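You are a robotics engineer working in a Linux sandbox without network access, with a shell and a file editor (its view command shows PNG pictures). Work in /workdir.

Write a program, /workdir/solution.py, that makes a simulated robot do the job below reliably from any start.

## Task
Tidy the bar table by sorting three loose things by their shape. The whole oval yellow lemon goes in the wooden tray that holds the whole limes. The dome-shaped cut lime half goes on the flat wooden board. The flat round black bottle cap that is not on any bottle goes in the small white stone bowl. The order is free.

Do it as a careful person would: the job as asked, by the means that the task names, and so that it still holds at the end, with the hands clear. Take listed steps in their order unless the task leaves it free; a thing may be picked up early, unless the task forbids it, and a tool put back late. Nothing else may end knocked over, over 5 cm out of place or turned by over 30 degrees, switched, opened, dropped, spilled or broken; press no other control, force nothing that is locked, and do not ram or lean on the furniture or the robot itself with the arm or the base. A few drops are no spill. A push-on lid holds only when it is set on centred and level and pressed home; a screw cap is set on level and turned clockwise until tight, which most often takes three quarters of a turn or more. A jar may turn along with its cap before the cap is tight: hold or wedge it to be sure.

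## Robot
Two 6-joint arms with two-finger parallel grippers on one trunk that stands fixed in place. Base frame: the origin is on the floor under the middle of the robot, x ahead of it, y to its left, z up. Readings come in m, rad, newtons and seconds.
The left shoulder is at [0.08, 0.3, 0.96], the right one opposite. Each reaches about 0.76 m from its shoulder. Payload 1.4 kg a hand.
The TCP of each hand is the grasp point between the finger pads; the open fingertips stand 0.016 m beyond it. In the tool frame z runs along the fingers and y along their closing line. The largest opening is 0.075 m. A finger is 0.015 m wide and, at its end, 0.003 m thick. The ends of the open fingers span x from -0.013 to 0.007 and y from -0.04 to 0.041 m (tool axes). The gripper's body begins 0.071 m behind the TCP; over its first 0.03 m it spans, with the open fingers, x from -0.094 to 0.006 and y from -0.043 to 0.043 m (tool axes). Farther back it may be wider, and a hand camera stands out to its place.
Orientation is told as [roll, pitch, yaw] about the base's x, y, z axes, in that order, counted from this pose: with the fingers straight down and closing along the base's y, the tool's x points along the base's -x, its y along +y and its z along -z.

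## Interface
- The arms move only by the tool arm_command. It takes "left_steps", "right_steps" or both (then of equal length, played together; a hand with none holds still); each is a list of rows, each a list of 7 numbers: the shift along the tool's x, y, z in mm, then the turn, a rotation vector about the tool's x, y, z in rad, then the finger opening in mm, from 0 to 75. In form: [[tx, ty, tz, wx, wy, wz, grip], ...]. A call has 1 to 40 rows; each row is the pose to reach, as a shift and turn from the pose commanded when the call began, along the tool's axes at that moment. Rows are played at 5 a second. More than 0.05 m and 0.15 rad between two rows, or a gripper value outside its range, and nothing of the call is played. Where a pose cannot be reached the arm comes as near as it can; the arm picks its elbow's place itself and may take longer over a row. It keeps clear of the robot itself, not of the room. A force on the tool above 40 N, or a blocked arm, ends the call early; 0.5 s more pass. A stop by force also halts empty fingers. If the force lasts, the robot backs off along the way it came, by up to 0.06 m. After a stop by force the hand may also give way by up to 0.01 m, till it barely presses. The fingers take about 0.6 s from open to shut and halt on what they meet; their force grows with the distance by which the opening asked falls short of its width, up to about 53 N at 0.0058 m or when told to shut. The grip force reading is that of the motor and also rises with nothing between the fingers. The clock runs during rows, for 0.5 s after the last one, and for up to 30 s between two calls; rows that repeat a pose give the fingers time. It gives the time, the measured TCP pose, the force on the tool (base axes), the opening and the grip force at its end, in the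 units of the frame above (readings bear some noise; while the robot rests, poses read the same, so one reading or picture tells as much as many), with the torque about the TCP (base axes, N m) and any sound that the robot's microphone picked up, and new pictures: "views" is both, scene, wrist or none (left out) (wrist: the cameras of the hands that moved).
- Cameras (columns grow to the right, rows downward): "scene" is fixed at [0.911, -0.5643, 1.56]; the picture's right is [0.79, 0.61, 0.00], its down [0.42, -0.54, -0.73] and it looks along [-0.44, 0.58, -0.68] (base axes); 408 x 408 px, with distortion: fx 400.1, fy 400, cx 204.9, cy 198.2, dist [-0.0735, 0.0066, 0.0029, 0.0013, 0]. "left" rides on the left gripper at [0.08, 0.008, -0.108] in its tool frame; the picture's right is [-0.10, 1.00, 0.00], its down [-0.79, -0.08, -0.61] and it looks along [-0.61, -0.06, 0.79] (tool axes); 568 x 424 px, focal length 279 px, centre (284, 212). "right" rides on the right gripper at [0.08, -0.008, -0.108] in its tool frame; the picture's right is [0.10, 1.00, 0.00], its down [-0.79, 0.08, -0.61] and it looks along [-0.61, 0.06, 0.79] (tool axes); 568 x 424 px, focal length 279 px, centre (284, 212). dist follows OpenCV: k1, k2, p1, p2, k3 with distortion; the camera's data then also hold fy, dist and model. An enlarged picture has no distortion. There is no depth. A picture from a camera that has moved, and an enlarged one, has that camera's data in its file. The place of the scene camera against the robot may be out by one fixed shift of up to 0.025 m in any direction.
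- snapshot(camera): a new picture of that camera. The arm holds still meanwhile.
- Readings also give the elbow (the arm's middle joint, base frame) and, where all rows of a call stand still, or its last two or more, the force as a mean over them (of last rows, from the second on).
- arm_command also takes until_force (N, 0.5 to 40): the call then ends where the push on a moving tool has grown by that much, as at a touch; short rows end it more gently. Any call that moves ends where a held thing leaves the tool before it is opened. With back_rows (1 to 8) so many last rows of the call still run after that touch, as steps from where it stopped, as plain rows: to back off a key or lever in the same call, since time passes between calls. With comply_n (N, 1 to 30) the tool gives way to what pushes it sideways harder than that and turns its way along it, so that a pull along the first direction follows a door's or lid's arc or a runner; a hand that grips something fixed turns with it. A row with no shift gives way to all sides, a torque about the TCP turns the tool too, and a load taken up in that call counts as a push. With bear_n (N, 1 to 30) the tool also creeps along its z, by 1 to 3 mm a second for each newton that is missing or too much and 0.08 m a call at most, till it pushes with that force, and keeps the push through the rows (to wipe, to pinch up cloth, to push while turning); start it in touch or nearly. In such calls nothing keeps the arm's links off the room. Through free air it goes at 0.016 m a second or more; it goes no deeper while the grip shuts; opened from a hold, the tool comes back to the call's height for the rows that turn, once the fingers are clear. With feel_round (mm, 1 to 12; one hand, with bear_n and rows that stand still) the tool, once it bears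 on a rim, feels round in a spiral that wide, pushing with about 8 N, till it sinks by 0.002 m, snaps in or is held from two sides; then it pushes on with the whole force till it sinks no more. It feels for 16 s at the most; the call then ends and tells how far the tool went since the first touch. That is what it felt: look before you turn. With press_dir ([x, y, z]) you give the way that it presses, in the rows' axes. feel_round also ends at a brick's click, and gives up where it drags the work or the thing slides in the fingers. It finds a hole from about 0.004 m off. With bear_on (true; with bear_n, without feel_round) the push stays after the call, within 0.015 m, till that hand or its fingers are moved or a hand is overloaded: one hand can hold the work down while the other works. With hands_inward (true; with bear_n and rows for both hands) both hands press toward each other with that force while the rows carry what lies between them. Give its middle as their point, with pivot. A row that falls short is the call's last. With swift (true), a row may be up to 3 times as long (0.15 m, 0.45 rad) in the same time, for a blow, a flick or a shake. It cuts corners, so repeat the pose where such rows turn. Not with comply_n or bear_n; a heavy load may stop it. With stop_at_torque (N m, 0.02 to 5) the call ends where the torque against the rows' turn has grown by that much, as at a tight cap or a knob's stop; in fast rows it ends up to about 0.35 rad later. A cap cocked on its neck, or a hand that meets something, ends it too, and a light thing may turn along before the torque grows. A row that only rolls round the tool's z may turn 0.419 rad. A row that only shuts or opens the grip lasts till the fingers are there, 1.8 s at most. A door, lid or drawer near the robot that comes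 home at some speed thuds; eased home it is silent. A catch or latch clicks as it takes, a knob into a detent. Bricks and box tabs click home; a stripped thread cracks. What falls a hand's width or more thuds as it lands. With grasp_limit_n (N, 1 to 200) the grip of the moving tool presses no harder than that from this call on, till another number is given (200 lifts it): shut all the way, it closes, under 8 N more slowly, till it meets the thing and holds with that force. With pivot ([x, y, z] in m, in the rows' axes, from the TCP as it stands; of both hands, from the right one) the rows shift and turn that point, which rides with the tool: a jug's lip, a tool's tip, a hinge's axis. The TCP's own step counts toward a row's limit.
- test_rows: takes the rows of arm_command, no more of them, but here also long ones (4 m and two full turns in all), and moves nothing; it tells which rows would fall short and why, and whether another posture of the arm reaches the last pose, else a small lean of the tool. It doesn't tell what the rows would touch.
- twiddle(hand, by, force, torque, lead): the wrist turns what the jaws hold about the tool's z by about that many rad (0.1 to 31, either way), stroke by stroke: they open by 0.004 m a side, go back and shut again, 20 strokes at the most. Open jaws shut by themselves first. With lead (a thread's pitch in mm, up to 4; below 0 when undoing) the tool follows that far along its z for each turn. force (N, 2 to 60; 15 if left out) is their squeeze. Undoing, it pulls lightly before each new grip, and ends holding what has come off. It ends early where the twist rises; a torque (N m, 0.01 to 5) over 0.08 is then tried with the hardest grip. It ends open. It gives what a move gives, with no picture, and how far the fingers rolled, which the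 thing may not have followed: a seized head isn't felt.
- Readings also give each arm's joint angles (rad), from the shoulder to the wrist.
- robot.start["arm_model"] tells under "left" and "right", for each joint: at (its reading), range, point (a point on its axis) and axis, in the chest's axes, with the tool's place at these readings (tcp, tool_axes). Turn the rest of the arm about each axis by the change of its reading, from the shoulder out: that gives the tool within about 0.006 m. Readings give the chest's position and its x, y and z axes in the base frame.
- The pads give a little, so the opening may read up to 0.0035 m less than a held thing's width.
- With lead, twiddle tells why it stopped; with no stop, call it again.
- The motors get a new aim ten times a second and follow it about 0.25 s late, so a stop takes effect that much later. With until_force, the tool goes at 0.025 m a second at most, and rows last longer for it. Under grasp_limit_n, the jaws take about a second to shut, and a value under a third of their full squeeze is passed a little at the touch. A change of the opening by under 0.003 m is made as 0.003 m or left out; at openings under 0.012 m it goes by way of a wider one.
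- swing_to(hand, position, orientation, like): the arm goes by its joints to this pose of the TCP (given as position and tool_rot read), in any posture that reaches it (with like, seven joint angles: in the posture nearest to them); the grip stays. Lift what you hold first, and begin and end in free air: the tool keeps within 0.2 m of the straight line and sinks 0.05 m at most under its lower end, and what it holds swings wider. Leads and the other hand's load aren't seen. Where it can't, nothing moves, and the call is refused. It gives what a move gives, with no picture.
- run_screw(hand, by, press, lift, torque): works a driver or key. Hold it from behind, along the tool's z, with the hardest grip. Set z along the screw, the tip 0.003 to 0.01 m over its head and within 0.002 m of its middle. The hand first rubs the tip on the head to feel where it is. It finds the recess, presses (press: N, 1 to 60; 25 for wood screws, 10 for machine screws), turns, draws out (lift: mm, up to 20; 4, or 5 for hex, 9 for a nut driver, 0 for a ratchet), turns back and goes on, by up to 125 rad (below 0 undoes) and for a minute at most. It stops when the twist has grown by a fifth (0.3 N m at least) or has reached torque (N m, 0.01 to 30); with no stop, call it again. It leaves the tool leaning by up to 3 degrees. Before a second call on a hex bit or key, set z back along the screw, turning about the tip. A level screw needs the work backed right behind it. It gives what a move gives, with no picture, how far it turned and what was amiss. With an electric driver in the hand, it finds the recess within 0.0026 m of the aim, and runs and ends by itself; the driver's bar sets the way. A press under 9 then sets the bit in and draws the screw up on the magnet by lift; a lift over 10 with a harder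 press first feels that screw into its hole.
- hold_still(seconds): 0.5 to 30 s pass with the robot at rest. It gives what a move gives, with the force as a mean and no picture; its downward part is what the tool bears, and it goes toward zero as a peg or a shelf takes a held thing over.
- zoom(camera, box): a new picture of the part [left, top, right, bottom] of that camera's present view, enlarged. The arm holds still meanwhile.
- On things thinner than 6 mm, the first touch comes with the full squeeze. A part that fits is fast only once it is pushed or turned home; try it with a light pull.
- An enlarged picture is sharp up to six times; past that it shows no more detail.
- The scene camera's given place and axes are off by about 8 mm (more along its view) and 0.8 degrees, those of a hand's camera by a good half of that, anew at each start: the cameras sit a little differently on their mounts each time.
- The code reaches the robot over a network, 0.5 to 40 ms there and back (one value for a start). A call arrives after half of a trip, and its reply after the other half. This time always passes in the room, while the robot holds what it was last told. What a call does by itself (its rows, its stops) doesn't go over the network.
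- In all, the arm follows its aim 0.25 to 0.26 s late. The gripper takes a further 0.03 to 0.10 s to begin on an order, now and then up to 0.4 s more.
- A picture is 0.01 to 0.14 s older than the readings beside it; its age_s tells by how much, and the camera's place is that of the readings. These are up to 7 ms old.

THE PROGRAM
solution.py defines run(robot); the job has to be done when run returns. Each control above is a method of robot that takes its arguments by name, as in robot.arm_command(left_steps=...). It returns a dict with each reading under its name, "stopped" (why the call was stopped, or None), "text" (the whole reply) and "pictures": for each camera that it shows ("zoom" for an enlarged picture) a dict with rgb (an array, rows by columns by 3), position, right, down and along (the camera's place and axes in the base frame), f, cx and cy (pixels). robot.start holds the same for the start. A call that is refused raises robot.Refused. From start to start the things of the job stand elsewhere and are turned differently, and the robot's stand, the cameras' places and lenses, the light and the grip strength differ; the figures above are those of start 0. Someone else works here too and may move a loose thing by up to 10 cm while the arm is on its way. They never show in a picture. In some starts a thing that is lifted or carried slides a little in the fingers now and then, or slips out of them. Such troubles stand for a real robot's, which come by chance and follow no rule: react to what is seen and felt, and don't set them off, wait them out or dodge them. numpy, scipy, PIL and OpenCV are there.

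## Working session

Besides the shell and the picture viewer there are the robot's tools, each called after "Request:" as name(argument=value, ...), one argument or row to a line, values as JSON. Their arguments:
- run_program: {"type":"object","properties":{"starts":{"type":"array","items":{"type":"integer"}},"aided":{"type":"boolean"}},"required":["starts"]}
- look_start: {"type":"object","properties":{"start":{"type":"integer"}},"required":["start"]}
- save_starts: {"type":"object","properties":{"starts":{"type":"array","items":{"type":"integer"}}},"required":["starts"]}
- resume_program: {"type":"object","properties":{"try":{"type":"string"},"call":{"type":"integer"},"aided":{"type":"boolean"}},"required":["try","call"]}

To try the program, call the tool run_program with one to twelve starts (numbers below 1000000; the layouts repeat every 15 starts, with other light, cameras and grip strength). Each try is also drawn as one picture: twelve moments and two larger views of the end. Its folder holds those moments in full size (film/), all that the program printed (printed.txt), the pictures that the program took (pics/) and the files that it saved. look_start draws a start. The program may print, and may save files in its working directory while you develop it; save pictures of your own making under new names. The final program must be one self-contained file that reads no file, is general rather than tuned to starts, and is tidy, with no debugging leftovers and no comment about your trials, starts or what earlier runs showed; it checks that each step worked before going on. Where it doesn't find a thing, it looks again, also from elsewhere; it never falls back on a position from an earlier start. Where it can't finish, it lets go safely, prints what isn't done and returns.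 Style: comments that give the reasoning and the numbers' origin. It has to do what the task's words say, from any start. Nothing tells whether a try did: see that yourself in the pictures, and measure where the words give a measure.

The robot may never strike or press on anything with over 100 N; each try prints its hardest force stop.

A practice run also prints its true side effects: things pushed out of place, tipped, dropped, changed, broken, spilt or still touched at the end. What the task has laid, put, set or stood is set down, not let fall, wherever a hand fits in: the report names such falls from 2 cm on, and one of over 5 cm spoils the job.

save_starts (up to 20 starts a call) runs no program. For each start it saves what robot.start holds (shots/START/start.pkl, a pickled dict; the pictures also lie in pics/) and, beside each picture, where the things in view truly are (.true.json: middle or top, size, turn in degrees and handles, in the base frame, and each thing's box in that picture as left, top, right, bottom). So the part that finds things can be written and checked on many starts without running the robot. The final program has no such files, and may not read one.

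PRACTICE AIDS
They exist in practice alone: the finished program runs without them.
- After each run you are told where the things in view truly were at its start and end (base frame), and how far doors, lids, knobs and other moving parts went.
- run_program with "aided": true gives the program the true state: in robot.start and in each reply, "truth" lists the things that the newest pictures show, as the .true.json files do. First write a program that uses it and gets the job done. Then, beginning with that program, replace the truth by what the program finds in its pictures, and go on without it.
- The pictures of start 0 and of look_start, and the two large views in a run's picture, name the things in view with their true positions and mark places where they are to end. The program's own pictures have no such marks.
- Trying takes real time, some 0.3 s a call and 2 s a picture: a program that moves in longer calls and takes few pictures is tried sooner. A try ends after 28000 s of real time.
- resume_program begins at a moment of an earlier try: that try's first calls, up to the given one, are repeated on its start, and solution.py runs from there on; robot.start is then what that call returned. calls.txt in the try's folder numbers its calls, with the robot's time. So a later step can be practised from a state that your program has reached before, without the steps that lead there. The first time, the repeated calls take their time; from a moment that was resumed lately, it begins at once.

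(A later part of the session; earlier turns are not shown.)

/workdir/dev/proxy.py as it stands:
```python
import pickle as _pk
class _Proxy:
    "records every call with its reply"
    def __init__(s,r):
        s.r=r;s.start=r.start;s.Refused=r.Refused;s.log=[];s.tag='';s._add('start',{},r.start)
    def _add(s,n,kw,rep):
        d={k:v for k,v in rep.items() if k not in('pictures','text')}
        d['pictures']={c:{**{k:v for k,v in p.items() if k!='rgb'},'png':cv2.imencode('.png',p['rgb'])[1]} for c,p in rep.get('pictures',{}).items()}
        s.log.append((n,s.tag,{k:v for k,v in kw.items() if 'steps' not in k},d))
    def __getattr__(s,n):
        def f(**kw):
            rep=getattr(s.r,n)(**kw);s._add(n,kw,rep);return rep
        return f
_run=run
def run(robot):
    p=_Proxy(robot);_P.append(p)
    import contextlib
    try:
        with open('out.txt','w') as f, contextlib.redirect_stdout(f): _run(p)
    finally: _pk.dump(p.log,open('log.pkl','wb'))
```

```bash
cd /workdir && ls . src dev && wc -l src/* && cat dev/b.sh && cat src/10_base.py src/30_plan.py
```

```text
.:
dev
final.py
pics
runs
shots
solution.py
src
start0

dev:
a2.py
a3.py
aided.py
b.sh
build.sh
cal1.py
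cal2.py
cal3.py
cams.pkl
data.py
e1.py
e2.py
e3.py
e4.py
env.py
kin.py
m0.png
m1.png
m2.png
m3.png
mont.py
mounts.pkl
proxy.py
show.py
t1.py
t10.py
t11.py
t12.py
t13.py
t14.py
t15.py
t2.py
t3.py
t4.py
t5.py
t6.py
t7.py
t8.py
t9.py
trace.py
util.py
v.png
w.png

src:
10_base.py
20_arm.py
30_plan.py
40_see.py
50_job.py
  110 src/10_base.py
  154 src/20_arm.py
  260 src/30_plan.py
  241 src/40_see.py
  270 src/50_job.py
 1035 total
#!/bin/bash
cd /workdir; cat src/10_base.py src/30_plan.py src/40_see.py src/20_arm.py src/50_job.py > final.py
if [ "$1" = final ]; then cp final.py solution.py; else cat final.py dev/trace.py dev/proxy.py > solution.py; fi
python -c "exec(open('solution.py').read())"
from contextlib import suppress
from dataclasses import dataclass, replace

import cv2
import numpy as np
from scipy.spatial.transform import Rotation

# ---------------------------------------------------------------------------
# The things. Lengths in m; they are the things' own measures, not places.
# ---------------------------------------------------------------------------
TABLE = 0.900                                    # height of the bar's top
LEMON = np.array([0.0415, 0.029, 0.028])         # half axes
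LEMON_BODY = np.array([0.039, 0.029, 0.028])    # the same without its nipple
LIME = np.array([0.029, 0.024, 0.023])
HALF_R, HALF_H = 0.029, 0.026                    # lime half: cut face, depth
CAP_R, CAP_H = 0.019, 0.014
BOWL_R, BOWL_H = 0.0625, 0.049                   # outside
BOWL_RIM_R, BOWL_FLOOR_R, BOWL_FLOOR = 0.0535, 0.045, 0.010   # inside
TRAY = np.array([0.120, 0.085])                  # half length and width
TRAY_H, TRAY_FLOOR, TRAY_WALL = 0.034, 0.006, 0.006
BOARD, BOARD_H = np.array([0.150, 0.100]), 0.022
HEIGHT = {"lemon": 2 * LEMON[2], "lime": 2 * LIME[2], "half": HALF_H, "cap": CAP_H,
          "bowl": BOWL_H, "tray": TRAY_H, "board": BOARD_H}
FLOOR = {"bowl": BOWL_FLOOR, "tray": TRAY_FLOOR, "board": BOARD_H}
UP = np.array([0.0, 0.0, 1.0])


@dataclass
class Thing:
    """Something on the table: the middle of its bounding box and its own axes."""
    kind: str
    at: np.ndarray
    axes: np.ndarray         # columns; x runs along the thing's length
    score: float = 0.0       # how well the picture bore it out, 0 to 1


def turn(axis, angle):
    """Rotation matrices about a base axis; angle may be an array."""
    angle = np.asarray(angle, float)
    vectors = angle.reshape(-1, 1) * np.eye(3)["xyz".index(axis)]
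    return Rotation.from_rotvec(vectors).as_matrix().reshape(angle.shape + (3, 3))


def norm(v):
    return np.linalg.norm(v, axis=-1)


# ---------------------------------------------------------------------------
# Kinematics. The link lengths follow from the joint points in arm_model. The
# left arm is the right one's mirror image, so one formula serves both.
# ---------------------------------------------------------------------------
ARM_ROOT = np.array([0.06, -0.30, 0.96])         # first axis, at shoulder height
SHOULDER_OUT, UPPER_ARM, FOREARM, WRIST = 0.02, 0.264, 0.2522, 0.074
TCP_X, TCP_Z = 0.044, 0.1663                     # TCP from the wrist's centre
STRAIGHT = 0.24                                  # elbow reading when stretched
# Joint ranges less 0.06 rad or so, which the servo needs to lead the joint.
# The elbow keeps a bend of 0.25 rad: that costs only 4 mm of reach.
Q_MIN = np.array([-2.0, -1.2, STRAIGHT + 0.25, -1.46, 0.35, -1.98])
Q_MAX = np.array([2.0, 1.9, 2.7, 1.46, 2.8, 1.98])
FINGERS_DOWN = np.diag([-1.0, 1.0, -1.0])
MIRROR = np.array([1.0, -1.0, 1.0])


def mirrored(side, p, R):
    return (p * MIRROR, R * MIRROR[:, None] * MIRROR) if side == "left" else (p, R)


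def forward(side, q):
    """TCP position and axes (columns) for joint angles of shape (..., 6)."""
    az, shoulder, elbow, pitch, lean, roll = np.moveaxis(q, -1, 0)
    fore, hand = shoulder + elbow - STRAIGHT, shoulder + elbow + pitch
    out = SHOULDER_OUT + UPPER_ARM * np.sin(shoulder) + FOREARM * np.sin(fore) + WRIST * np.sin(hand)
    up = UPPER_ARM * np.cos(shoulder) + FOREARM * np.cos(fore) + WRIST * np.cos(hand)
    swing = turn("z", az)
    R = swing @ turn("y", hand) @ turn("x", lean - np.pi / 2) @ turn("z", roll)
    wrist = ARM_ROOT + swing[..., 0] * out[..., None] + UP * up[..., None]
    return mirrored(side, wrist + TCP_X * R[..., 0] + TCP_Z * R[..., 2], R)


def inverse(side, p, R):
    """Joint angles (elbow up), and by how much the pose is beyond reach."""
    p, R = mirrored(side, p, R)
    wrist = p - TCP_X * R[..., 0] - TCP_Z * R[..., 2] - ARM_ROOT
    az = np.arctan2(wrist[..., 1], wrist[..., 0])
    R = turn("z", -az) @ R
    hand = np.arctan2(R[..., 0, 2], R[..., 2, 2]) % (2 * np.pi)
    lean = np.pi / 2 - np.arcsin(np.clip(R[..., 1, 2], -1, 1))
    roll = np.arctan2(R[..., 1, 0], R[..., 1, 1])
    out = norm(wrist[..., :2]) - SHOULDER_OUT - WRIST * np.sin(hand)
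    up = wrist[..., 2] - WRIST * np.cos(hand)
    span = np.hypot(out, up)
    bend = np.arccos(np.clip((span**2 - UPPER_ARM**2 - FOREARM**2) / (2 * UPPER_ARM * FOREARM), -1, 1))
    shoulder = np.arctan2(out, up) - np.arctan2(FOREARM * np.sin(bend), UPPER_ARM + FOREARM * np.cos(bend))
    elbow = bend + STRAIGHT
    q = np.stack([az, shoulder, elbow, hand - shoulder - elbow, lean, roll], -1)
    return q, np.maximum(span - UPPER_ARM - FOREARM, 0)


def shortfall(side, p, R):
    """0 for a pose within the joint ranges, else roughly the miss in m."""
    q, beyond = inverse(side, p, R)
    over = np.maximum(Q_MIN - q, 0) + np.maximum(q - Q_MAX, 0)
    return beyond + over @ np.array([0.2, 0.2, 0.02, 0.2, 0.2, 0.1])


def facing(side, p):
    """The heading in which the arm points when it reaches for p."""
    return np.arctan2(p[..., 1] - (0.3 if side == "left" else -0.3), p[..., 0] - ARM_ROOT[0])


# ---------------------------------------------------------------------------
# Clearance: the hand as a cloud of points, the things as distance functions
# ---------------------------------------------------------------------------
def jaw_points(width):
    """Points on each finger and on their rail, in the tool frame, at an opening."""
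    finger = []
    # A finger is a wedge: 3 mm thick at its tip and 21 mm at its root, with a
    # straight edge at x = 0.007 and a curved one that runs out to the rail.
    for z in np.linspace(0.016, -0.062, 13):
        back = np.interp(z, [-0.062, -0.05, -0.035, -0.005, 0.016], [-0.094, -0.06, -0.042, -0.024, -0.013])
        outer = width / 2 + np.interp(z, [-0.057, 0.016], [0.021, 0.003])
        finger += [(x, y, z) for x in np.linspace(0.007, back, 3) for y in (width / 2, outer)]
    rail = [(x, y, z) for z in (-0.071, -0.09) for x in (0.006, -0.094) for y in np.linspace(-0.043, 0.043, 7)]
    rail += [(x, y, z) for z in (-0.071, -0.09) for x in (-0.02, -0.044, -0.07) for y in (-0.043, 0.043)]
    return np.array(finger), finger * MIRROR, np.array(rail)


def hand_points(side, width):
    """Points on the whole hand, with its motors and its camera."""
    motors = np.vstack([ring(0.03, z, 8) for z in (-0.11, -0.14, -0.17)]) - [TCP_X, 0, 0]
    # The camera is a 2 cm cube on a stalk; it hangs lowest when the hand tilts.
    axes = np.array([[-0.10, 1.0, 0.0], [-0.79, -0.08, -0.61], [-0.61, -0.06, 0.79]])
    cube = np.array([0.08, 0.008, -0.108]) - 0.011 * axes[2]
    camera = [cube + 0.01 * (np.array(corner) - 1) @ axes for corner in np.ndindex(3, 3, 3)
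              if corner.count(1) != 1]
    camera += list(np.linspace([0.0, 0.0, -0.125], cube, 6))
    return np.vstack([*jaw_points(width), motors, np.array(camera) * (1 if side == "left" else MIRROR)])


def ring(radius, z, count=24):
    a = np.arange(count) * 2 * np.pi / count
    return np.c_[radius * np.cos(a), radius * np.sin(a), np.full(count, z)]


def surface(kind, count=24):
    """Points on a loose thing, about its middle."""
    if kind == "cap":
        return np.vstack([ring(CAP_R, z, count) for z in (-CAP_H / 2, CAP_H / 2)])
    if kind == "half":      # it rests on its dome, the cut face up
        return np.vstack([ring(HALF_R * np.cos(a), HALF_H * (0.5 - np.sin(a)), count)
                          for a in np.linspace(0, np.pi / 2, count // 4 + 1)])
    ball = np.vstack([ring(np.cos(a), np.sin(a), count) for a in np.linspace(-1, 1, count // 2 + 1) * np.pi / 2])
    return ball * (LEMON if kind == "lemon" else LIME)


def rectangle(xy, half, corner=0.012):
    """Signed distance to a rectangle with rounded corners."""
    d = np.abs(xy) - half + corner
    return norm(np.maximum(d, 0)) + np.minimum(d.max(-1), 0) - corner


def inside(thing, points):
    """How far points lie within the footprint of the bowl, the tray or the board."""
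    local = ((points - thing.at) @ thing.axes)[..., :2]
    if thing.kind == "bowl":
        return BOWL_R - norm(local)
    return -rectangle(local, TRAY if thing.kind == "tray" else BOARD)


def ground(points, things):
    """The height of what a loose thing at these points would rest on."""
    height = np.full(points.shape[:-1], TABLE)
    for thing in things:
        if thing.kind in FLOOR:
            height = np.where(inside(thing, points) > 0, TABLE + FLOOR[thing.kind], height)
    return height


def prism(beside, above):
    return np.hypot(np.maximum(beside, 0), np.maximum(above, 0)) + np.minimum(np.maximum(beside, above), 0)


def distance(points, things):
    """Signed distance from points to the table and the things on it."""
    height = points[..., 2] - TABLE
    nearest = height
    for thing in things:
        local = (points - thing.at) @ thing.axes
        if thing.kind in ("lemon", "lime"):
            axes = LEMON if thing.kind == "lemon" else LIME
            k = norm(local / axes)
            d = k * (k - 1) / (norm(local / axes**2) + 1e-9)
        elif thing.kind == "board":
            d = prism(rectangle(local[..., :2], BOARD), height - BOARD_H)
        elif thing.kind == "tray":
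            out = rectangle(local[..., :2], TRAY)
            d = np.minimum(prism(np.maximum(out, -out - TRAY_WALL), height - TRAY_H),
                           prism(out, height - TRAY_FLOOR))
        elif thing.kind == "bowl":
            r = norm(local[..., :2])
            inner = np.interp(height, [BOWL_FLOOR, BOWL_H - 0.015], [BOWL_FLOOR_R, BOWL_RIM_R])
            d = np.minimum(prism(np.maximum(r - BOWL_R, inner - r), height - BOWL_H),
                           prism(r - BOWL_R, height - BOWL_FLOOR))
        else:
            radius, tall = (CAP_R, CAP_H) if thing.kind == "cap" else (HALF_R, HALF_H)
            d = prism(norm(local[..., :2]) - radius, local[..., 2] - tall / 2)
        nearest = np.minimum(nearest, d)
    return nearest


def placed(points, p, R):
    """Tool-frame points (n, 3) at poses (..., 3), (..., 3, 3)."""
    return p[..., None, :] + points @ np.swapaxes(R, -1, -2)


def hand_room(side, width, p, R, things):
    """Clearance of the hand, less what a 3 degree error of its tilt would take."""
    points = hand_points(side, width)
    return (distance(placed(points, p, R), things) - 0.05 * norm(points)).min(-1)


def minimise(cost, low, high, rounds, count, guess=None):
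    """Cross-entropy search in a box; returns the best point and its cost."""
    rng = np.random.default_rng(0)
    low, high = np.array(low, float), np.array(high, float)
    x = rng.uniform(low, high, (4 * count, len(low)))
    if guess is not None:
        x = guess + (x - guess) * np.linspace(0, 1, len(x))[:, None]
    for _ in range(rounds):
        costs = cost(x)
        best = x[np.argsort(costs)[:30]]
        # New points stray from the best by the differences between them.
        a, b, c = (best[rng.integers(0, n, count)] for n in (10, 30, 30))
        x = np.vstack([best, a + 0.7 * (b - c) + rng.normal(0, 0.003, a.shape) * (high - low)]).clip(low, high)
    return best[0], costs.min()


def lack(value, wanted):
    return np.maximum(wanted - value, 0)


# ---------------------------------------------------------------------------
# Planning
# ---------------------------------------------------------------------------
STAND_OFF = 0.06     # the fingertips then clear the lemon, the tallest thing
LET_GO = 0.016       # the fingers open by this much, which keeps them off the walls


def plan_route(arm, goal, things, load=None):
    """A joint path to `goal` that clears everything by 2.5 cm on the way.

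    The arm gains height by raising its shoulder alone: that is in reach from
    any pose, and it lifts the hand nearly straight up.
    """
    points = hand_points(arm.side, arm.width)
    if load is not None:
        points = np.vstack([points, load])
    path = np.linspace(arm.q, goal, 25)
    lifts = np.linspace(0, 0.4, 41)
    shoulder = np.eye(6)[1]
    room = distance(placed(points, *arm.pose(path[:, None] - lifts[:, None] * shoulder)), things).min(-1)
    need = np.where(room < 0.025, lifts + lifts[1], 0).max(1)
    apart = np.abs(np.arange(25)[:, None] - np.arange(25))
    need = np.max(need - 0.012 * np.maximum(apart - 1, 0), axis=1)      # rise and sink gradually
    return np.vstack([path - need[:, None] * shoulder, goal])


def plan_grasp(arm, thing, things):
    """The best grasp of a thing for one arm: (cost, TCP position, axes).

    Fingers straight down reach only 0.43 m out, so the hand tilts forward. The
    half and the cap are taken at about the tilt that their setting down needs.
    """
    tilt = {"lemon": 0.0, "half": 0.45, "cap": 0.7}[thing.kind]
    hand = hand_points(arm.side, 0.075)

    def pose(x):
        heading, pitch, lean = x.T
        R = turn("z", heading + facing(arm.side, thing.at)) @ turn("x", lean) @ turn("y", -pitch) @ FINGERS_DOWN
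        if thing.kind == "lemon":    # by its waist
            return thing.at + 0.003 * UP - 0.002 * R[..., 2] + 0.003 * R[..., 0], R
        if thing.kind == "half":     # by the rim of the cut face, its widest part
            return thing.at + (HALF_H / 2 - 0.002) * UP + 0.004 * R[..., 0], R
        # The cap: the fingertips' middle at its middle, their low corner 2 mm above its base.
        p = thing.at - 0.010 * R[..., 2] + 0.002 * R[..., 0]
        tips = placed(np.array([[0.007, 0, 0.016], [-0.013, 0, 0.016]]), p, R)
        return p + (thing.at[2] - CAP_H / 2 + 0.002 - tips[..., 2].min(-1))[:, None] * UP, R

    def cost(x):
        p, R = pose(x)
        back = p - STAND_OFF * R[..., 2]
        total = 100 * (arm.shortfall(p, R) + arm.shortfall(back, R))
        # Some reach in reserve, for what the hand's camera will correct.
        total += 10 * arm.shortfall(p + 0.012 * turn("z", facing(arm.side, p))[..., 0], R)
        total += 100 * lack(hand_room(arm.side, 0.075, p, R, []), 0.0)
        for at in (p, (p + back) / 2):
            cloud = placed(hand, at, R)
            away = distance(cloud, things)
            room = (np.where(away < cloud[..., 2] - TABLE, away, 1) - 0.05 * norm(hand)).min(-1)
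            total += 50 * lack(room, 0.002) + 5 * lack(room, 0.010)
        if thing.kind == "lemon":
            askew = R[..., 1] @ thing.axes[:, 0]
            return total + 8 * askew**2 + 1.0 * x[:, 2]**2 + 0.3 * x[:, 1]**2 + 0.004 * x[:, 0]**2
        return total + 10 * x[:, 2]**2 + 0.5 * (x[:, 1] - tilt)**2 + 0.05 * x[:, 0]**2

    x, least = minimise(cost, [-2.0, -0.5, -0.5], [2.0, 1.0, 0.5], 6, 200)
    p, R = pose(x[None])
    return least, p[0], R[0]


def plan_release(arm, held, width, target, things):
    """Where to let go of a thing, `held` in the tool frame: (cost, TCP position, axes).

    The search trades the height of the release against room for the hand: far
    out the hand must tilt, which brings the camera down, unless the wrist
    rolls it aside.
    """
    body = placed(surface(held.kind, 12), held.at, held.axes)
    span = {"tray": TRAY, "board": BOARD, "bowl": np.full(2, BOWL_RIM_R)}[target.kind]
    opened = min(width + LET_GO, 0.075)

    def pose(x):
        spot = target.at[:2] + x[:, :2] @ target.axes[:2, :2].T
        R = turn("z", facing(arm.side, spot) + x[:, 3]) @ turn("y", -x[:, 4]) @ FINGERS_DOWN @ turn("z", x[:, 5])
        lowest = (R[:, 2] @ body.T).min(-1)
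        return np.c_[spot - (R @ held.at)[:, :2], TABLE + FLOOR[target.kind] + x[:, 2] - lowest], R

    def cost(x):
        p, R = pose(x)
        total = 100 * arm.shortfall(p, R) + 12 * x[:, 2]
        total += 0.15 * lack(arm.joints(p, R)[:, 2], STRAIGHT + 0.6)     # a straight arm steers badly
        room = np.min([hand_room(arm.side, opening, p - back * R[..., 2], R, things)
                       for opening, back in ((width, 0), (opened, 0), (opened, 0.025))], axis=0)
        total += 60 * lack(room, 0.002) + 4 * lack(room, 0.008)
        total += 0.02 * x[:, 3]**2 + 0.01 * x[:, 5]**2 + 0.02 * x[:, 4]**2
        level = (R @ held.axes)[:, 2]
        within = inside(target, p + R @ held.at)
        if held.kind == "lemon":
            # Its widest section must pass down between the limes and the walls.
            cloud = placed(body, p, R)
            cloud[..., 2] = TABLE + LIME[2] + TRAY_FLOOR
            beside = distance(cloud, things).min(-1)
            return (total + 60 * lack(beside, 0.003) + 10 * lack(beside, 0.010)
                    + 60 * lack(within, TRAY_WALL + LEMON[1]) + 0.1 * level[:, 0]**2)
        if held.kind == "cap":
            within -= BOWL_R - BOWL_RIM_R + CAP_R
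            room = distance(placed(body, p, R), things).min(-1)
            return (total + 60 * lack(within, 0.003) + 6 * lack(within, 0.012)
                    + 60 * lack(room, np.minimum(x[:, 2], 0.003)) + 0.6 * (1 - level[:, 2]))
        return total + 60 * lack(within, HALF_R + 0.02) + 6 * lack(within, HALF_R + 0.055) + 4 * (1 - level[:, 2])

    x, least = minimise(cost, [*-span, 0.001, -0.9, -0.2, -1.95], [*span, 0.045, 0.9, 1.35, 1.95], 14, 300)
    p, R = pose(x[None])
    return least, p[0], R[0]


def plan_look(arm, point, things, load=None, ahead=0.11):
    """Joint angles from which the hand's camera sees a point, past what it holds."""
    points = hand_points(arm.side, 0.075)
    if load is not None:
        points = np.vstack([points, load])
    R = turn("z", facing(arm.side, point)) @ turn("y", -np.arange(0.35, 1.25, 0.05)) @ FINGERS_DOWN
    for away in np.arange(ahead, 0.35, 0.015):
        p = point - R @ np.array([0.025, 0.0, away])
        good = (arm.shortfall(p, R) == 0) & (distance(placed(points, p, R), things).min(-1) > 0.03)
        if good.any():
            return arm.joints(p, R)[good.argmax()]
    raise Trouble(f"the {arm.side} arm has no pose to look from")
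```

```bash
cd /workdir && cat src/40_see.py src/20_arm.py
```

```text
# ---------------------------------------------------------------------------
# Seeing: a thing is where its projected outline lies on the picture's edges
# and encloses its own colour. Colour alone won't do: sunlight turns the
# lemon, the cut face and even the black cap's top nearly white.
# ---------------------------------------------------------------------------
def ramp(value, zero, one):
    return np.clip((value - zero) / (one - zero), 0, 1)


def blur(image, sigma):
    return cv2.GaussianBlur(image, (0, 0), sigma)


def sample(image, pixels):
    """Values at pixels of shape (n, m, 2); 0 outside the picture."""
    pixels = pixels.astype(np.float32)
    return np.concatenate([cv2.remap(image, pixels[i:i + 30000], None, cv2.INTER_LINEAR)
                           for i in range(0, len(pixels), 30000)])


def camera_axes(picture):
    return np.array([picture[name] for name in ("right", "down", "along")], float)


def outline(kind, eye, count):
    """The curves that eyes at (n, 3) see of a thing, all in the thing's own frame.

    For round things the first two curves, far and near, make the silhouette.
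    Each curve has `count` points and one more at each end, for the tangents.
    """
    share = (np.arange(-1, count + 1)[:, None] + 0.5) / count
    top = HEIGHT[kind] / 2 * UP
    if kind in ("tray", "board"):
        def side(i, half, height):
            corners = np.array([[1, -1, 0], [1, 1, 0], [-1, 1, 0], [-1, -1, 0], [1, -1, 0]]) * [*half, 0]
            return corners[i] + (0.05 + 0.9 * share) * (corners[i + 1] - corners[i]) + height

        half = TRAY if kind == "tray" else BOARD
        faces = np.c_[eye[:, :2], -eye[:, :2]] > np.r_[half, half]
        curves = []
        for i in range(4):
            # A side that faces the eye shows its foot; of a far one, the tray shows the inside.
            far = side(i, half - TRAY_WALL, TRAY_FLOOR * UP - top) if kind == "tray" else side(i, half, top)
            curves += [side(i, half, top), np.where(faces[:, i, None, None], side(i, half, -top), far)]
            if kind == "tray":
                curves.append(side(i, half - TRAY_WALL, top))
        return curves

    def arc(middle, u, v):
        return middle[..., None, :] + np.cos(np.pi * share) * u[:, None] + np.sin(np.pi * share) * v[:, None]

    across = np.cross(UP, eye)
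    across /= norm(across)[:, None] + 1e-9

    def limb(middle, half_axes, side):
        """Half of an ellipsoid's outline: that of a unit ball, stretched."""
        toward = (eye - middle) / half_axes
        far = norm(toward)[:, None]
        u = np.cross(UP, toward)
        u *= np.sqrt(np.maximum(1 - far**-2, 0.01)) / (norm(u)[:, None] + 1e-9)
        return middle + half_axes * arc(toward / far**2, u, side * np.cross(u, toward / far))

    def rim(middle, radius, side):
        return arc(middle, radius * across, side * radius * np.cross(across, UP))

    if kind in ("lemon", "lime"):
        return [limb(0, LEMON_BODY if kind == "lemon" else LIME, side) for side in (-1, 1)]
    if kind == "half":
        return [rim(top, HALF_R, -1), limb(top, np.array([HALF_R, HALF_R, HALF_H]), 1), rim(top, HALF_R, 1)]
    if kind == "cap":
        sides = [side * CAP_R * across[:, None] + (2 * share[::3] - 0.8) * top for side in (-1, 1)]
        return [rim(top, CAP_R, -1), rim(-top, CAP_R, 1), rim(top, CAP_R, 1), *sides]
    belly = rim(0.009 * UP - top, 0.055, 1)     # where the bowl's side curves under
    return [rim(top, BOWL_R, -1), belly, rim(top, BOWL_RIM_R, -1), rim(top, BOWL_RIM_R, 1)]


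class View:
    """A picture with its camera, turned into maps of edges and of colours.

    `axes` are the camera's right, down and along as rows. `scale` shrinks the
    picture, and `cover` lists clouds of points that hide what is behind them.
    """

    def __init__(self, picture, eye, axes, scale=1.0, cover=()):
        self.eye, self.axes, self.f = eye, axes, picture["f"] * scale
        self.centre = np.array([picture["cx"], picture["cy"]]) * scale - 0.5
        rgb = np.ascontiguousarray(picture["rgb"])
        if "dist" in picture:
            lens = np.array([[picture["f"], 0, picture["cx"]], [0, picture["fy"], picture["cy"]], [0, 0, 1]])
            rgb = cv2.undistort(rgb, lens, np.array(picture["dist"], float))
        self.rgb = cv2.resize(rgb, None, fx=scale, fy=scale, interpolation=cv2.INTER_AREA)
        self.free = np.ones(self.rgb.shape[:2], np.float32)
        for cloud in cover:
            cv2.fillConvexPoly(self.free, cv2.convexHull(self.project(cloud).round().astype(np.int32)), 0)
        image = blur(self.rgb.astype(np.float32), 0.7) + 12      # the 12 tames the noise in the dark
        image /= self.wood(image)
        self.edges = self.edge_map(image) * self.free[..., None]
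        self.soft_edges = 1.6 * blur(self.edges, 1.5)
        self.colours = {kind: suits * self.free for kind, suits in self.colour_maps(image).items()}

    def wood(self, image):
        """The table's colour; counting from it takes out the camera's cast."""
        x, y, _ = self.on_plane(self.pixels(4), TABLE).T
        some = image[::4, ::4].reshape(-1, 3)
        orange = some[:, 1] < 0.9 * some[:, 0]
        table = orange & (x > 0.42) & (x < 1.0) & (abs(y) < 0.6) & (self.free[::4, ::4].ravel() > 0)
        return np.median(some[table] if table.sum() > 50 else some, axis=0)

    @staticmethod
    def edge_map(image):
        """Edges as vectors at twice their normal's angle, about 1 long on any clear edge."""
        red, green, blue = cv2.split(image)
        tones = cv2.merge([green, 3.0 * (green - red), 1.5 * (blue - green)])
        dx, dy = (cv2.Sobel(tones, cv2.CV_32F, i, 1 - i, scale=1 / 8) for i in (1, 0))
        xx, yy, xy = (dx * dx).sum(-1), (dy * dy).sum(-1), (dx * dy).sum(-1)
        # Each edge is measured against its surroundings, and against the wood's grain.
        level = 2.0 * blur(xx + yy, 2.5) + (0.03 * blur(green, 2.5))**2
        return cv2.merge([(xx - yy) / level, 2 * xy / level])

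    @staticmethod
    def colour_maps(image):
        """For each kind, how well each pixel's colour suits it, from 0 to 1.

        The channels' ratios don't change in a shadow. Wood, stone and the cap
        lie on one line from orange to grey; fruit has less blue than that.
        """
        red, light, blue = cv2.split(np.log(image))
        green, blue = light - red, blue - light
        fruit = ramp(1.1 * green - blue, 0.10, 0.25)
        lime = fruit * ramp(green - 0.3 * blue, 0.42, 0.52) * ramp(green, 0.22, 0.32)
        grey = ramp(green, 0.08, 0.18) * (1 - fruit)
        glare = ramp(green, 0.14, 0.22) * ramp(light, 0.15, 0.3)
        return {"lemon": np.maximum(fruit * (1 - lime), glare), "lime": lime, "bowl": grey,
                "half": np.maximum(fruit * ramp(green - 0.1 * blue, 0.14, 0.24) * (1 - 0.7 * lime), glare),
                "cap": np.maximum(grey, ramp(-light, 0.7, 1.1) * (1 - fruit))}

    def pixels(self, step):
        rows, columns = np.mgrid[:len(self.free):step, :len(self.free[0]):step]
        return np.c_[columns.ravel(), rows.ravel()]

    def project(self, points):
        local = (points - self.eye) @ self.axes.T
        return self.centre + self.f * local[..., :2] / np.maximum(local[..., 2:], 1e-3)

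    def on_plane(self, pixels, height):
        """Where the pixels' rays come down to a height; far away if they don't."""
        rays = (pixels - self.centre) / self.f @ self.axes[:2] + self.axes[2]
        return self.eye + rays * ((height - self.eye[2]) / np.minimum(rays[:, 2], -1e-3))[:, None]

    def on_edges(self, curves, soft=False):
        """The share of the curves, (n, m, 2) pixels each, that runs along edges."""
        pixels = np.concatenate([curve[:, 1:-1] for curve in curves], 1)
        x, y = np.concatenate([curve[:, 2:] - curve[:, :-2] for curve in curves], 1).transpose(2, 0, 1)
        length = np.hypot(x, y) + 1e-9
        edge = sample(self.soft_edges if soft else self.edges, pixels)
        along = (edge[..., 0] * (y * y - x * x) - edge[..., 1] * 2 * x * y) / length**2
        # An edge that crosses the curve at over 25 degrees counts for nothing.
        match = np.maximum(along - 0.64 * np.hypot(edge[..., 0], edge[..., 1]), 0) / 0.36
        return (match * length).sum(1) / length.sum(1)

    def curves(self, kind, at, axes, count=12):
        eye = np.einsum("...i,...ij", self.eye - at, axes)
        return [self.project(placed(curve, at, axes)) for curve in outline(kind, eye, count)]

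    def match(self, kind, at, axes, soft=False):
        """How well the picture bears out a thing at poses (n, 3), (n, 3, 3): 0 to about 1."""
        curves = self.curves(kind, at, axes, (8 if soft else 16) // (1 if kind in self.colours else 2))
        if kind not in self.colours:
            # Planks and the table's edge give parallel lines; a rectangle needs all four sides.
            each = len(curves) // 4
            sides = np.array([self.on_edges(curves[i * each:(i + 1) * each], soft) for i in range(4)])
            return np.sqrt(sides).mean(0)**2
        loop = np.concatenate([curve[:, 1:-1] for curve in curves[:2]], 1)
        middle = loop.mean(1, keepdims=True)
        core, skin, around = (sample(self.colours[kind], middle + size * (loop - middle)).mean(1)
                              for size in (0.35, 0.8, 1.25))
        return 0.6 * self.on_edges(curves, soft) + 0.4 * ((core + skin) / 2 - 0.6 * around)

    def fit(self, things, across, deep=0.0, twist=0.0):
        """The things, moved as one body to where they match best.

        The move is bounded `across` and `deep` along the line of sight, and by
        `twist` about the base's axes. Without `deep` they keep their height.
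        """
        middle = np.mean([thing.at for thing in things], axis=0)
        ray = (middle - self.eye) / norm(middle - self.eye)
        sideways = np.cross(ray, UP) / norm(np.cross(ray, UP))
        frame = np.array([sideways, np.cross(sideways, ray), ray])
        if not deep:
            frame -= frame[:, 2:] * ray / ray[2]

        def moved(x):
            R, at = Rotation.from_rotvec(x[:, 3:]).as_matrix(), middle + x[:, :3] @ frame
            return [(thing.kind, at + R @ (thing.at - middle), R @ thing.axes) for thing in things]

        def cost(x, soft):
            # Of equal matches, the least turned: a round thing shows no turn about its axis.
            return 0.3 * norm(x[:, 3:])**2 - np.mean([self.match(*pose, soft) for pose in moved(x)], axis=0)

        span = np.r_[across, across, deep, np.broadcast_to(twist, 3)]
        rounds = 2 + int(np.count_nonzero(span))
        x, _ = minimise(lambda x: cost(x, True), -span, span, rounds, 25 * rounds)
        x, _ = minimise(lambda x: cost(x, False), x - 0.4 * span, x + 0.4 * span, 2 * rounds, 80, guess=x)
        return [Thing(kind, at[0], axes[0], self.match(kind, at, axes)[0]) for kind, at, axes in moved(x[None])]

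    def find(self, kind, allowed, things=(), deep=0.0, keep=3):
        """Fitted candidates for a thing, best first.

        `deep` is the doubt in the camera's height; they are then placed by their size.
        """
        twist = {"lemon": 0.3, "lime": 0.5, "tray": 0.08, "board": 0.08}.get(kind, 0.0)
        rises = np.arange(-deep, deep + 1e-6, 0.015) if deep else [0.0]
        found = [self.fit([thing], 5 * norm(thing.at - self.eye) / self.f, deep, [0, 0, twist])[0]
                 for thing in self.search(kind, allowed, things, rises, keep)]
        return sorted(found, key=lambda thing: -thing.score)

    def search(self, kind, allowed, things, rises, keep):
        """The likeliest level poses of a thing where allowed(at) holds, best first.

        It rests on the table or on one of `things`, and seems higher by one of
        `rises` if the camera's own height is in doubt.
        """
        pixels = self.pixels(2 if kind in self.colours else 3)
        if kind in self.colours:
            pixels = pixels[blur(self.colours[kind], 3)[pixels[:, 1], pixels[:, 0]] > 0.4]
        rest = ground(self.on_plane(pixels, TABLE + HEIGHT[kind] / 2 + 0.01), things) + HEIGHT[kind] / 2
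        at = np.vstack([self.on_plane(pixels, rest + rise) for rise in rises])
        at = at[allowed(at)]
        if not len(at):
            return []
        turns = {"lemon": 8, "lime": 4, "tray": 36, "board": 36}.get(kind, 1)
        axes = turn("z", np.arange(turns) * np.pi / turns)
        scores = np.array([self.match(kind, at, one, soft=True) for one in axes])
        best, found = scores.max(0), []
        while len(found) < keep and best.max() > 0.15:
            i = best.argmax()
            found.append(Thing(kind, at[i], axes[scores[:, i].argmax()], best[i]))
            best = np.where(norm(np.cross(at - at[i], self.eye - at[i])) < 0.025 * norm(self.eye - at[i]), 0, best)
        return found


# ---------------------------------------------------------------------------
# An arm with its camera
# ---------------------------------------------------------------------------
class Trouble(Exception):
    """A step did not work; the job looks again and tries anew."""


# Friction leaves each joint this far (rad) behind its command.
JOINT_LAG = np.array([0.004, 0.013, 0.009, 0.008, 0.005, 0.005])
# The joints' shares in a small correction; the shoulder sticks most.
NIMBLE = np.array([1.0, 0.5, 0.7, 1.0, 0.0, 0.0])
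OPEN = 75.0
# The straight stretches of a finger's silhouette, in the tool frame with y
# counted from the pad: the pad's far edge, and the back from tip to root.
FINGER_EDGES = np.array([[[-0.0082, 0.0, 0.012], [-0.0360, 0.0, -0.030]],
                         [[0.0052, 0.0037, 0.016], [0.0052, 0.0067, -0.002]],
                         [[0.0052, 0.0066, -0.006], [0.0052, 0.0197, -0.038]]])


class Arm:
    """One arm, servoed on its joint readings.

    Rows count from the commanded pose, which the robot doesn't report, so it
    is tracked here. Each joint acts like a gear with play: it stays put until
    the command is JOINT_LAG ahead; `play` is where in that band it stands.
    `shift` takes positions from the arm's readings into the map of the table.
    """

    def __init__(self, robot, side):
        self.robot, self.side, self.grip = robot, side, OPEN
        self.shift, self.aligned = np.zeros(3), False
        self.mount_error, self.finger_views = np.zeros(3), []
        self.read(robot.start)
        self.command, self.play = self.q, np.zeros(6)

    def read(self, reply):
        self.reply = reply
        self.p = np.array(reply[self.side + "_position"]) + self.shift
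        self.R = Rotation.from_euler("xyz", reply[self.side + "_tool_rot"]).as_matrix() @ FINGERS_DOWN
        self.width = reply[self.side + "_width"]
        self.q = self.joints(self.p, self.R)

    def pose(self, q):
        p, R = forward(self.side, q)
        return p + self.shift, R

    def joints(self, p, R):
        return inverse(self.side, p - self.shift, R)[0]

    def shortfall(self, p, R):
        return shortfall(self.side, p - self.shift, R)

    def correct(self, p):
        """Take p as the TCP's true place in the map."""
        self.shift, self.p = self.shift + p - self.p, p

    def send(self, commands, grips=None, **options):
        """Play joint commands as rows; raises Trouble if the call is stopped."""
        p0, R0 = self.pose(self.command)
        p, R = self.pose(np.array(commands))
        grips = np.broadcast_to(self.grip if grips is None else grips, len(p))
        rows = np.c_[(p - p0) @ R0 * 1000, Rotation.from_matrix(R0.T @ R).as_rotvec(), grips]
        self.read(self.robot.arm_command(**{self.side + "_steps": rows.tolist()}, **options))
        self.grip = float(grips[-1])
        if self.reply["stopped"]:       # a stop leaves the command at the measured pose
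            self.command, self.play = self.q, np.zeros(6)
            raise Trouble(f"{self.side} arm: {self.reply['stopped']}")
        for command in commands:
            self.play = np.clip(self.play + command - self.command, -JOINT_LAG, JOINT_LAG)
            self.command = command
        if "out of reach" in self.reply["text"]:
            self.sync()

    def sync(self):
        """Know the command again, by a swing to where the arm already is."""
        self.command, self.play = self.q, np.zeros(6)
        with suppress(self.robot.Refused):
            self.read(self.robot.swing_to(hand=self.side, position=self.reply[self.side + "_position"],
                                          orientation=self.reply[self.side + "_tool_rot"],
                                          like=self.reply[self.side + "_joint angles"]))

    def follow(self, path, step, lead=0.8):
        """Go through joint poses, in rows of at most `step` m (up to 0.03)."""
        corners = np.vstack([self.q, path])
        fine = np.linspace(0, len(corners) - 1, 8 * len(corners))
        path = np.stack([np.interp(fine, np.arange(len(corners)), joint) for joint in corners.T], -1)
        p, R = self.pose(path)
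        turned = Rotation.from_matrix(R[:-1].transpose(0, 2, 1) @ R[1:]).magnitude()
        # 0.09 rad a row leaves room for the joints' lead within the limit of 0.15.
        rows = np.maximum(norm(np.diff(p, axis=0)) / step, turned / min(5 * step, 0.09))
        along = np.r_[0, np.cumsum(rows + 1e-9)]
        # Ease in and out, so that neither the soft arm nor its load is jolted.
        count = int(np.ceil(along[-1] * 1.25))
        even = np.arange(1, count + 1) / count
        stations = along[-1] * (even - 0.25 * np.sin(2 * np.pi * even) / (2 * np.pi))
        poses = np.stack([np.interp(stations, along, joint) for joint in path.T], -1)
        for first in range(0, count, 40):
            q, play, commands = self.q, self.play, []
            sag = self.q - (self.command - self.play)
            for pose in poses[first:first + 40]:
                # A joint that has to move gets the lead that friction takes.
                share = np.clip(np.abs(pose - q) / 0.002, 0, 1)
                play = play + share * (lead * JOINT_LAG * np.sign(pose - q) - play)
                command = pose - sag + play
                command[2] = max(command[2], STRAIGHT + 0.08)
                commands.append(command)
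                q = pose
            self.send(commands)

    def line(self, p, R, step):
        """Move the TCP straight to a pose."""
        share = np.linspace(0, 1, 9)[1:, None]
        twist = Rotation.from_matrix(self.R.T @ R).as_rotvec()
        turned = self.R @ Rotation.from_rotvec(share * twist).as_matrix()
        self.follow(self.joints(self.p + share * (p - self.p), turned), step)

    def nudge(self, p):
        """Take up a miss of some millimetres, with the least motion of the joints.

        Near full stretch, keeping the orientation too would take large joint
        moves that nearly cancel, each with its play.
        """
        reach = (self.pose(self.q + 1e-4 * np.diag(NIMBLE))[0] - self.p).T / 1e-4
        move = reach.T @ np.linalg.solve(reach @ reach.T + 0.02**2 * np.eye(3), p - self.p)
        self.follow([self.q + 0.8 * NIMBLE * move], 0.002, lead=0.4)

    def set_grip(self, grip, rows=1, **options):
        self.send([self.command] * rows, np.linspace(self.width * 1000, grip, rows + 1)[1:].clip(0, OPEN), **options)

    def look(self, load=None):
        """A coarse and a fine view from the hand's camera; `load` is what it holds."""
        self.read(self.robot.hold_still(seconds=0.5))
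        picture = self.robot.snapshot(camera=self.side)["pictures"][self.side]
        eye, axes = np.array(picture["position"]) + self.shift, camera_axes(picture)
        if self.width > 0.073 and len(self.finger_views) < 4:
            self.calibrate(View(picture, (eye - self.p) @ self.R, axes @ self.R, 0.5))
        cover = [placed(part, self.p, self.R) for part in (*jaw_points(self.width), load) if part is not None]
        return [View(picture, eye + self.R @ self.mount_error, axes, scale, cover) for scale in (0.4, 1.0)]

    def calibrate(self, view):
        """Find where the camera truly sits, from the open fingers in its pictures."""
        self.finger_views.append(view)
        edges = [np.linspace(*(ends + [0, self.width / 2, 0]), 12) * [1, sign, 1]
                 for ends in FINGER_EDGES for sign in (-1, 1)]

        def cost(x, soft):
            return -np.mean([view.on_edges([view.project(edge - x[:, None]) for edge in edges], soft)
                             for view in self.finger_views], axis=0)

        span = np.array([0.014, 0.008, 0.016])      # the mount errs most along the view
        x, _ = minimise(lambda x: cost(x, True), -span, span, 8, 300)
        x, least = minimise(lambda x: cost(x, False), x - span / 4, x + span / 4, 8, 60, guess=x)
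        if least < -0.6:
            self.mount_error = x
```

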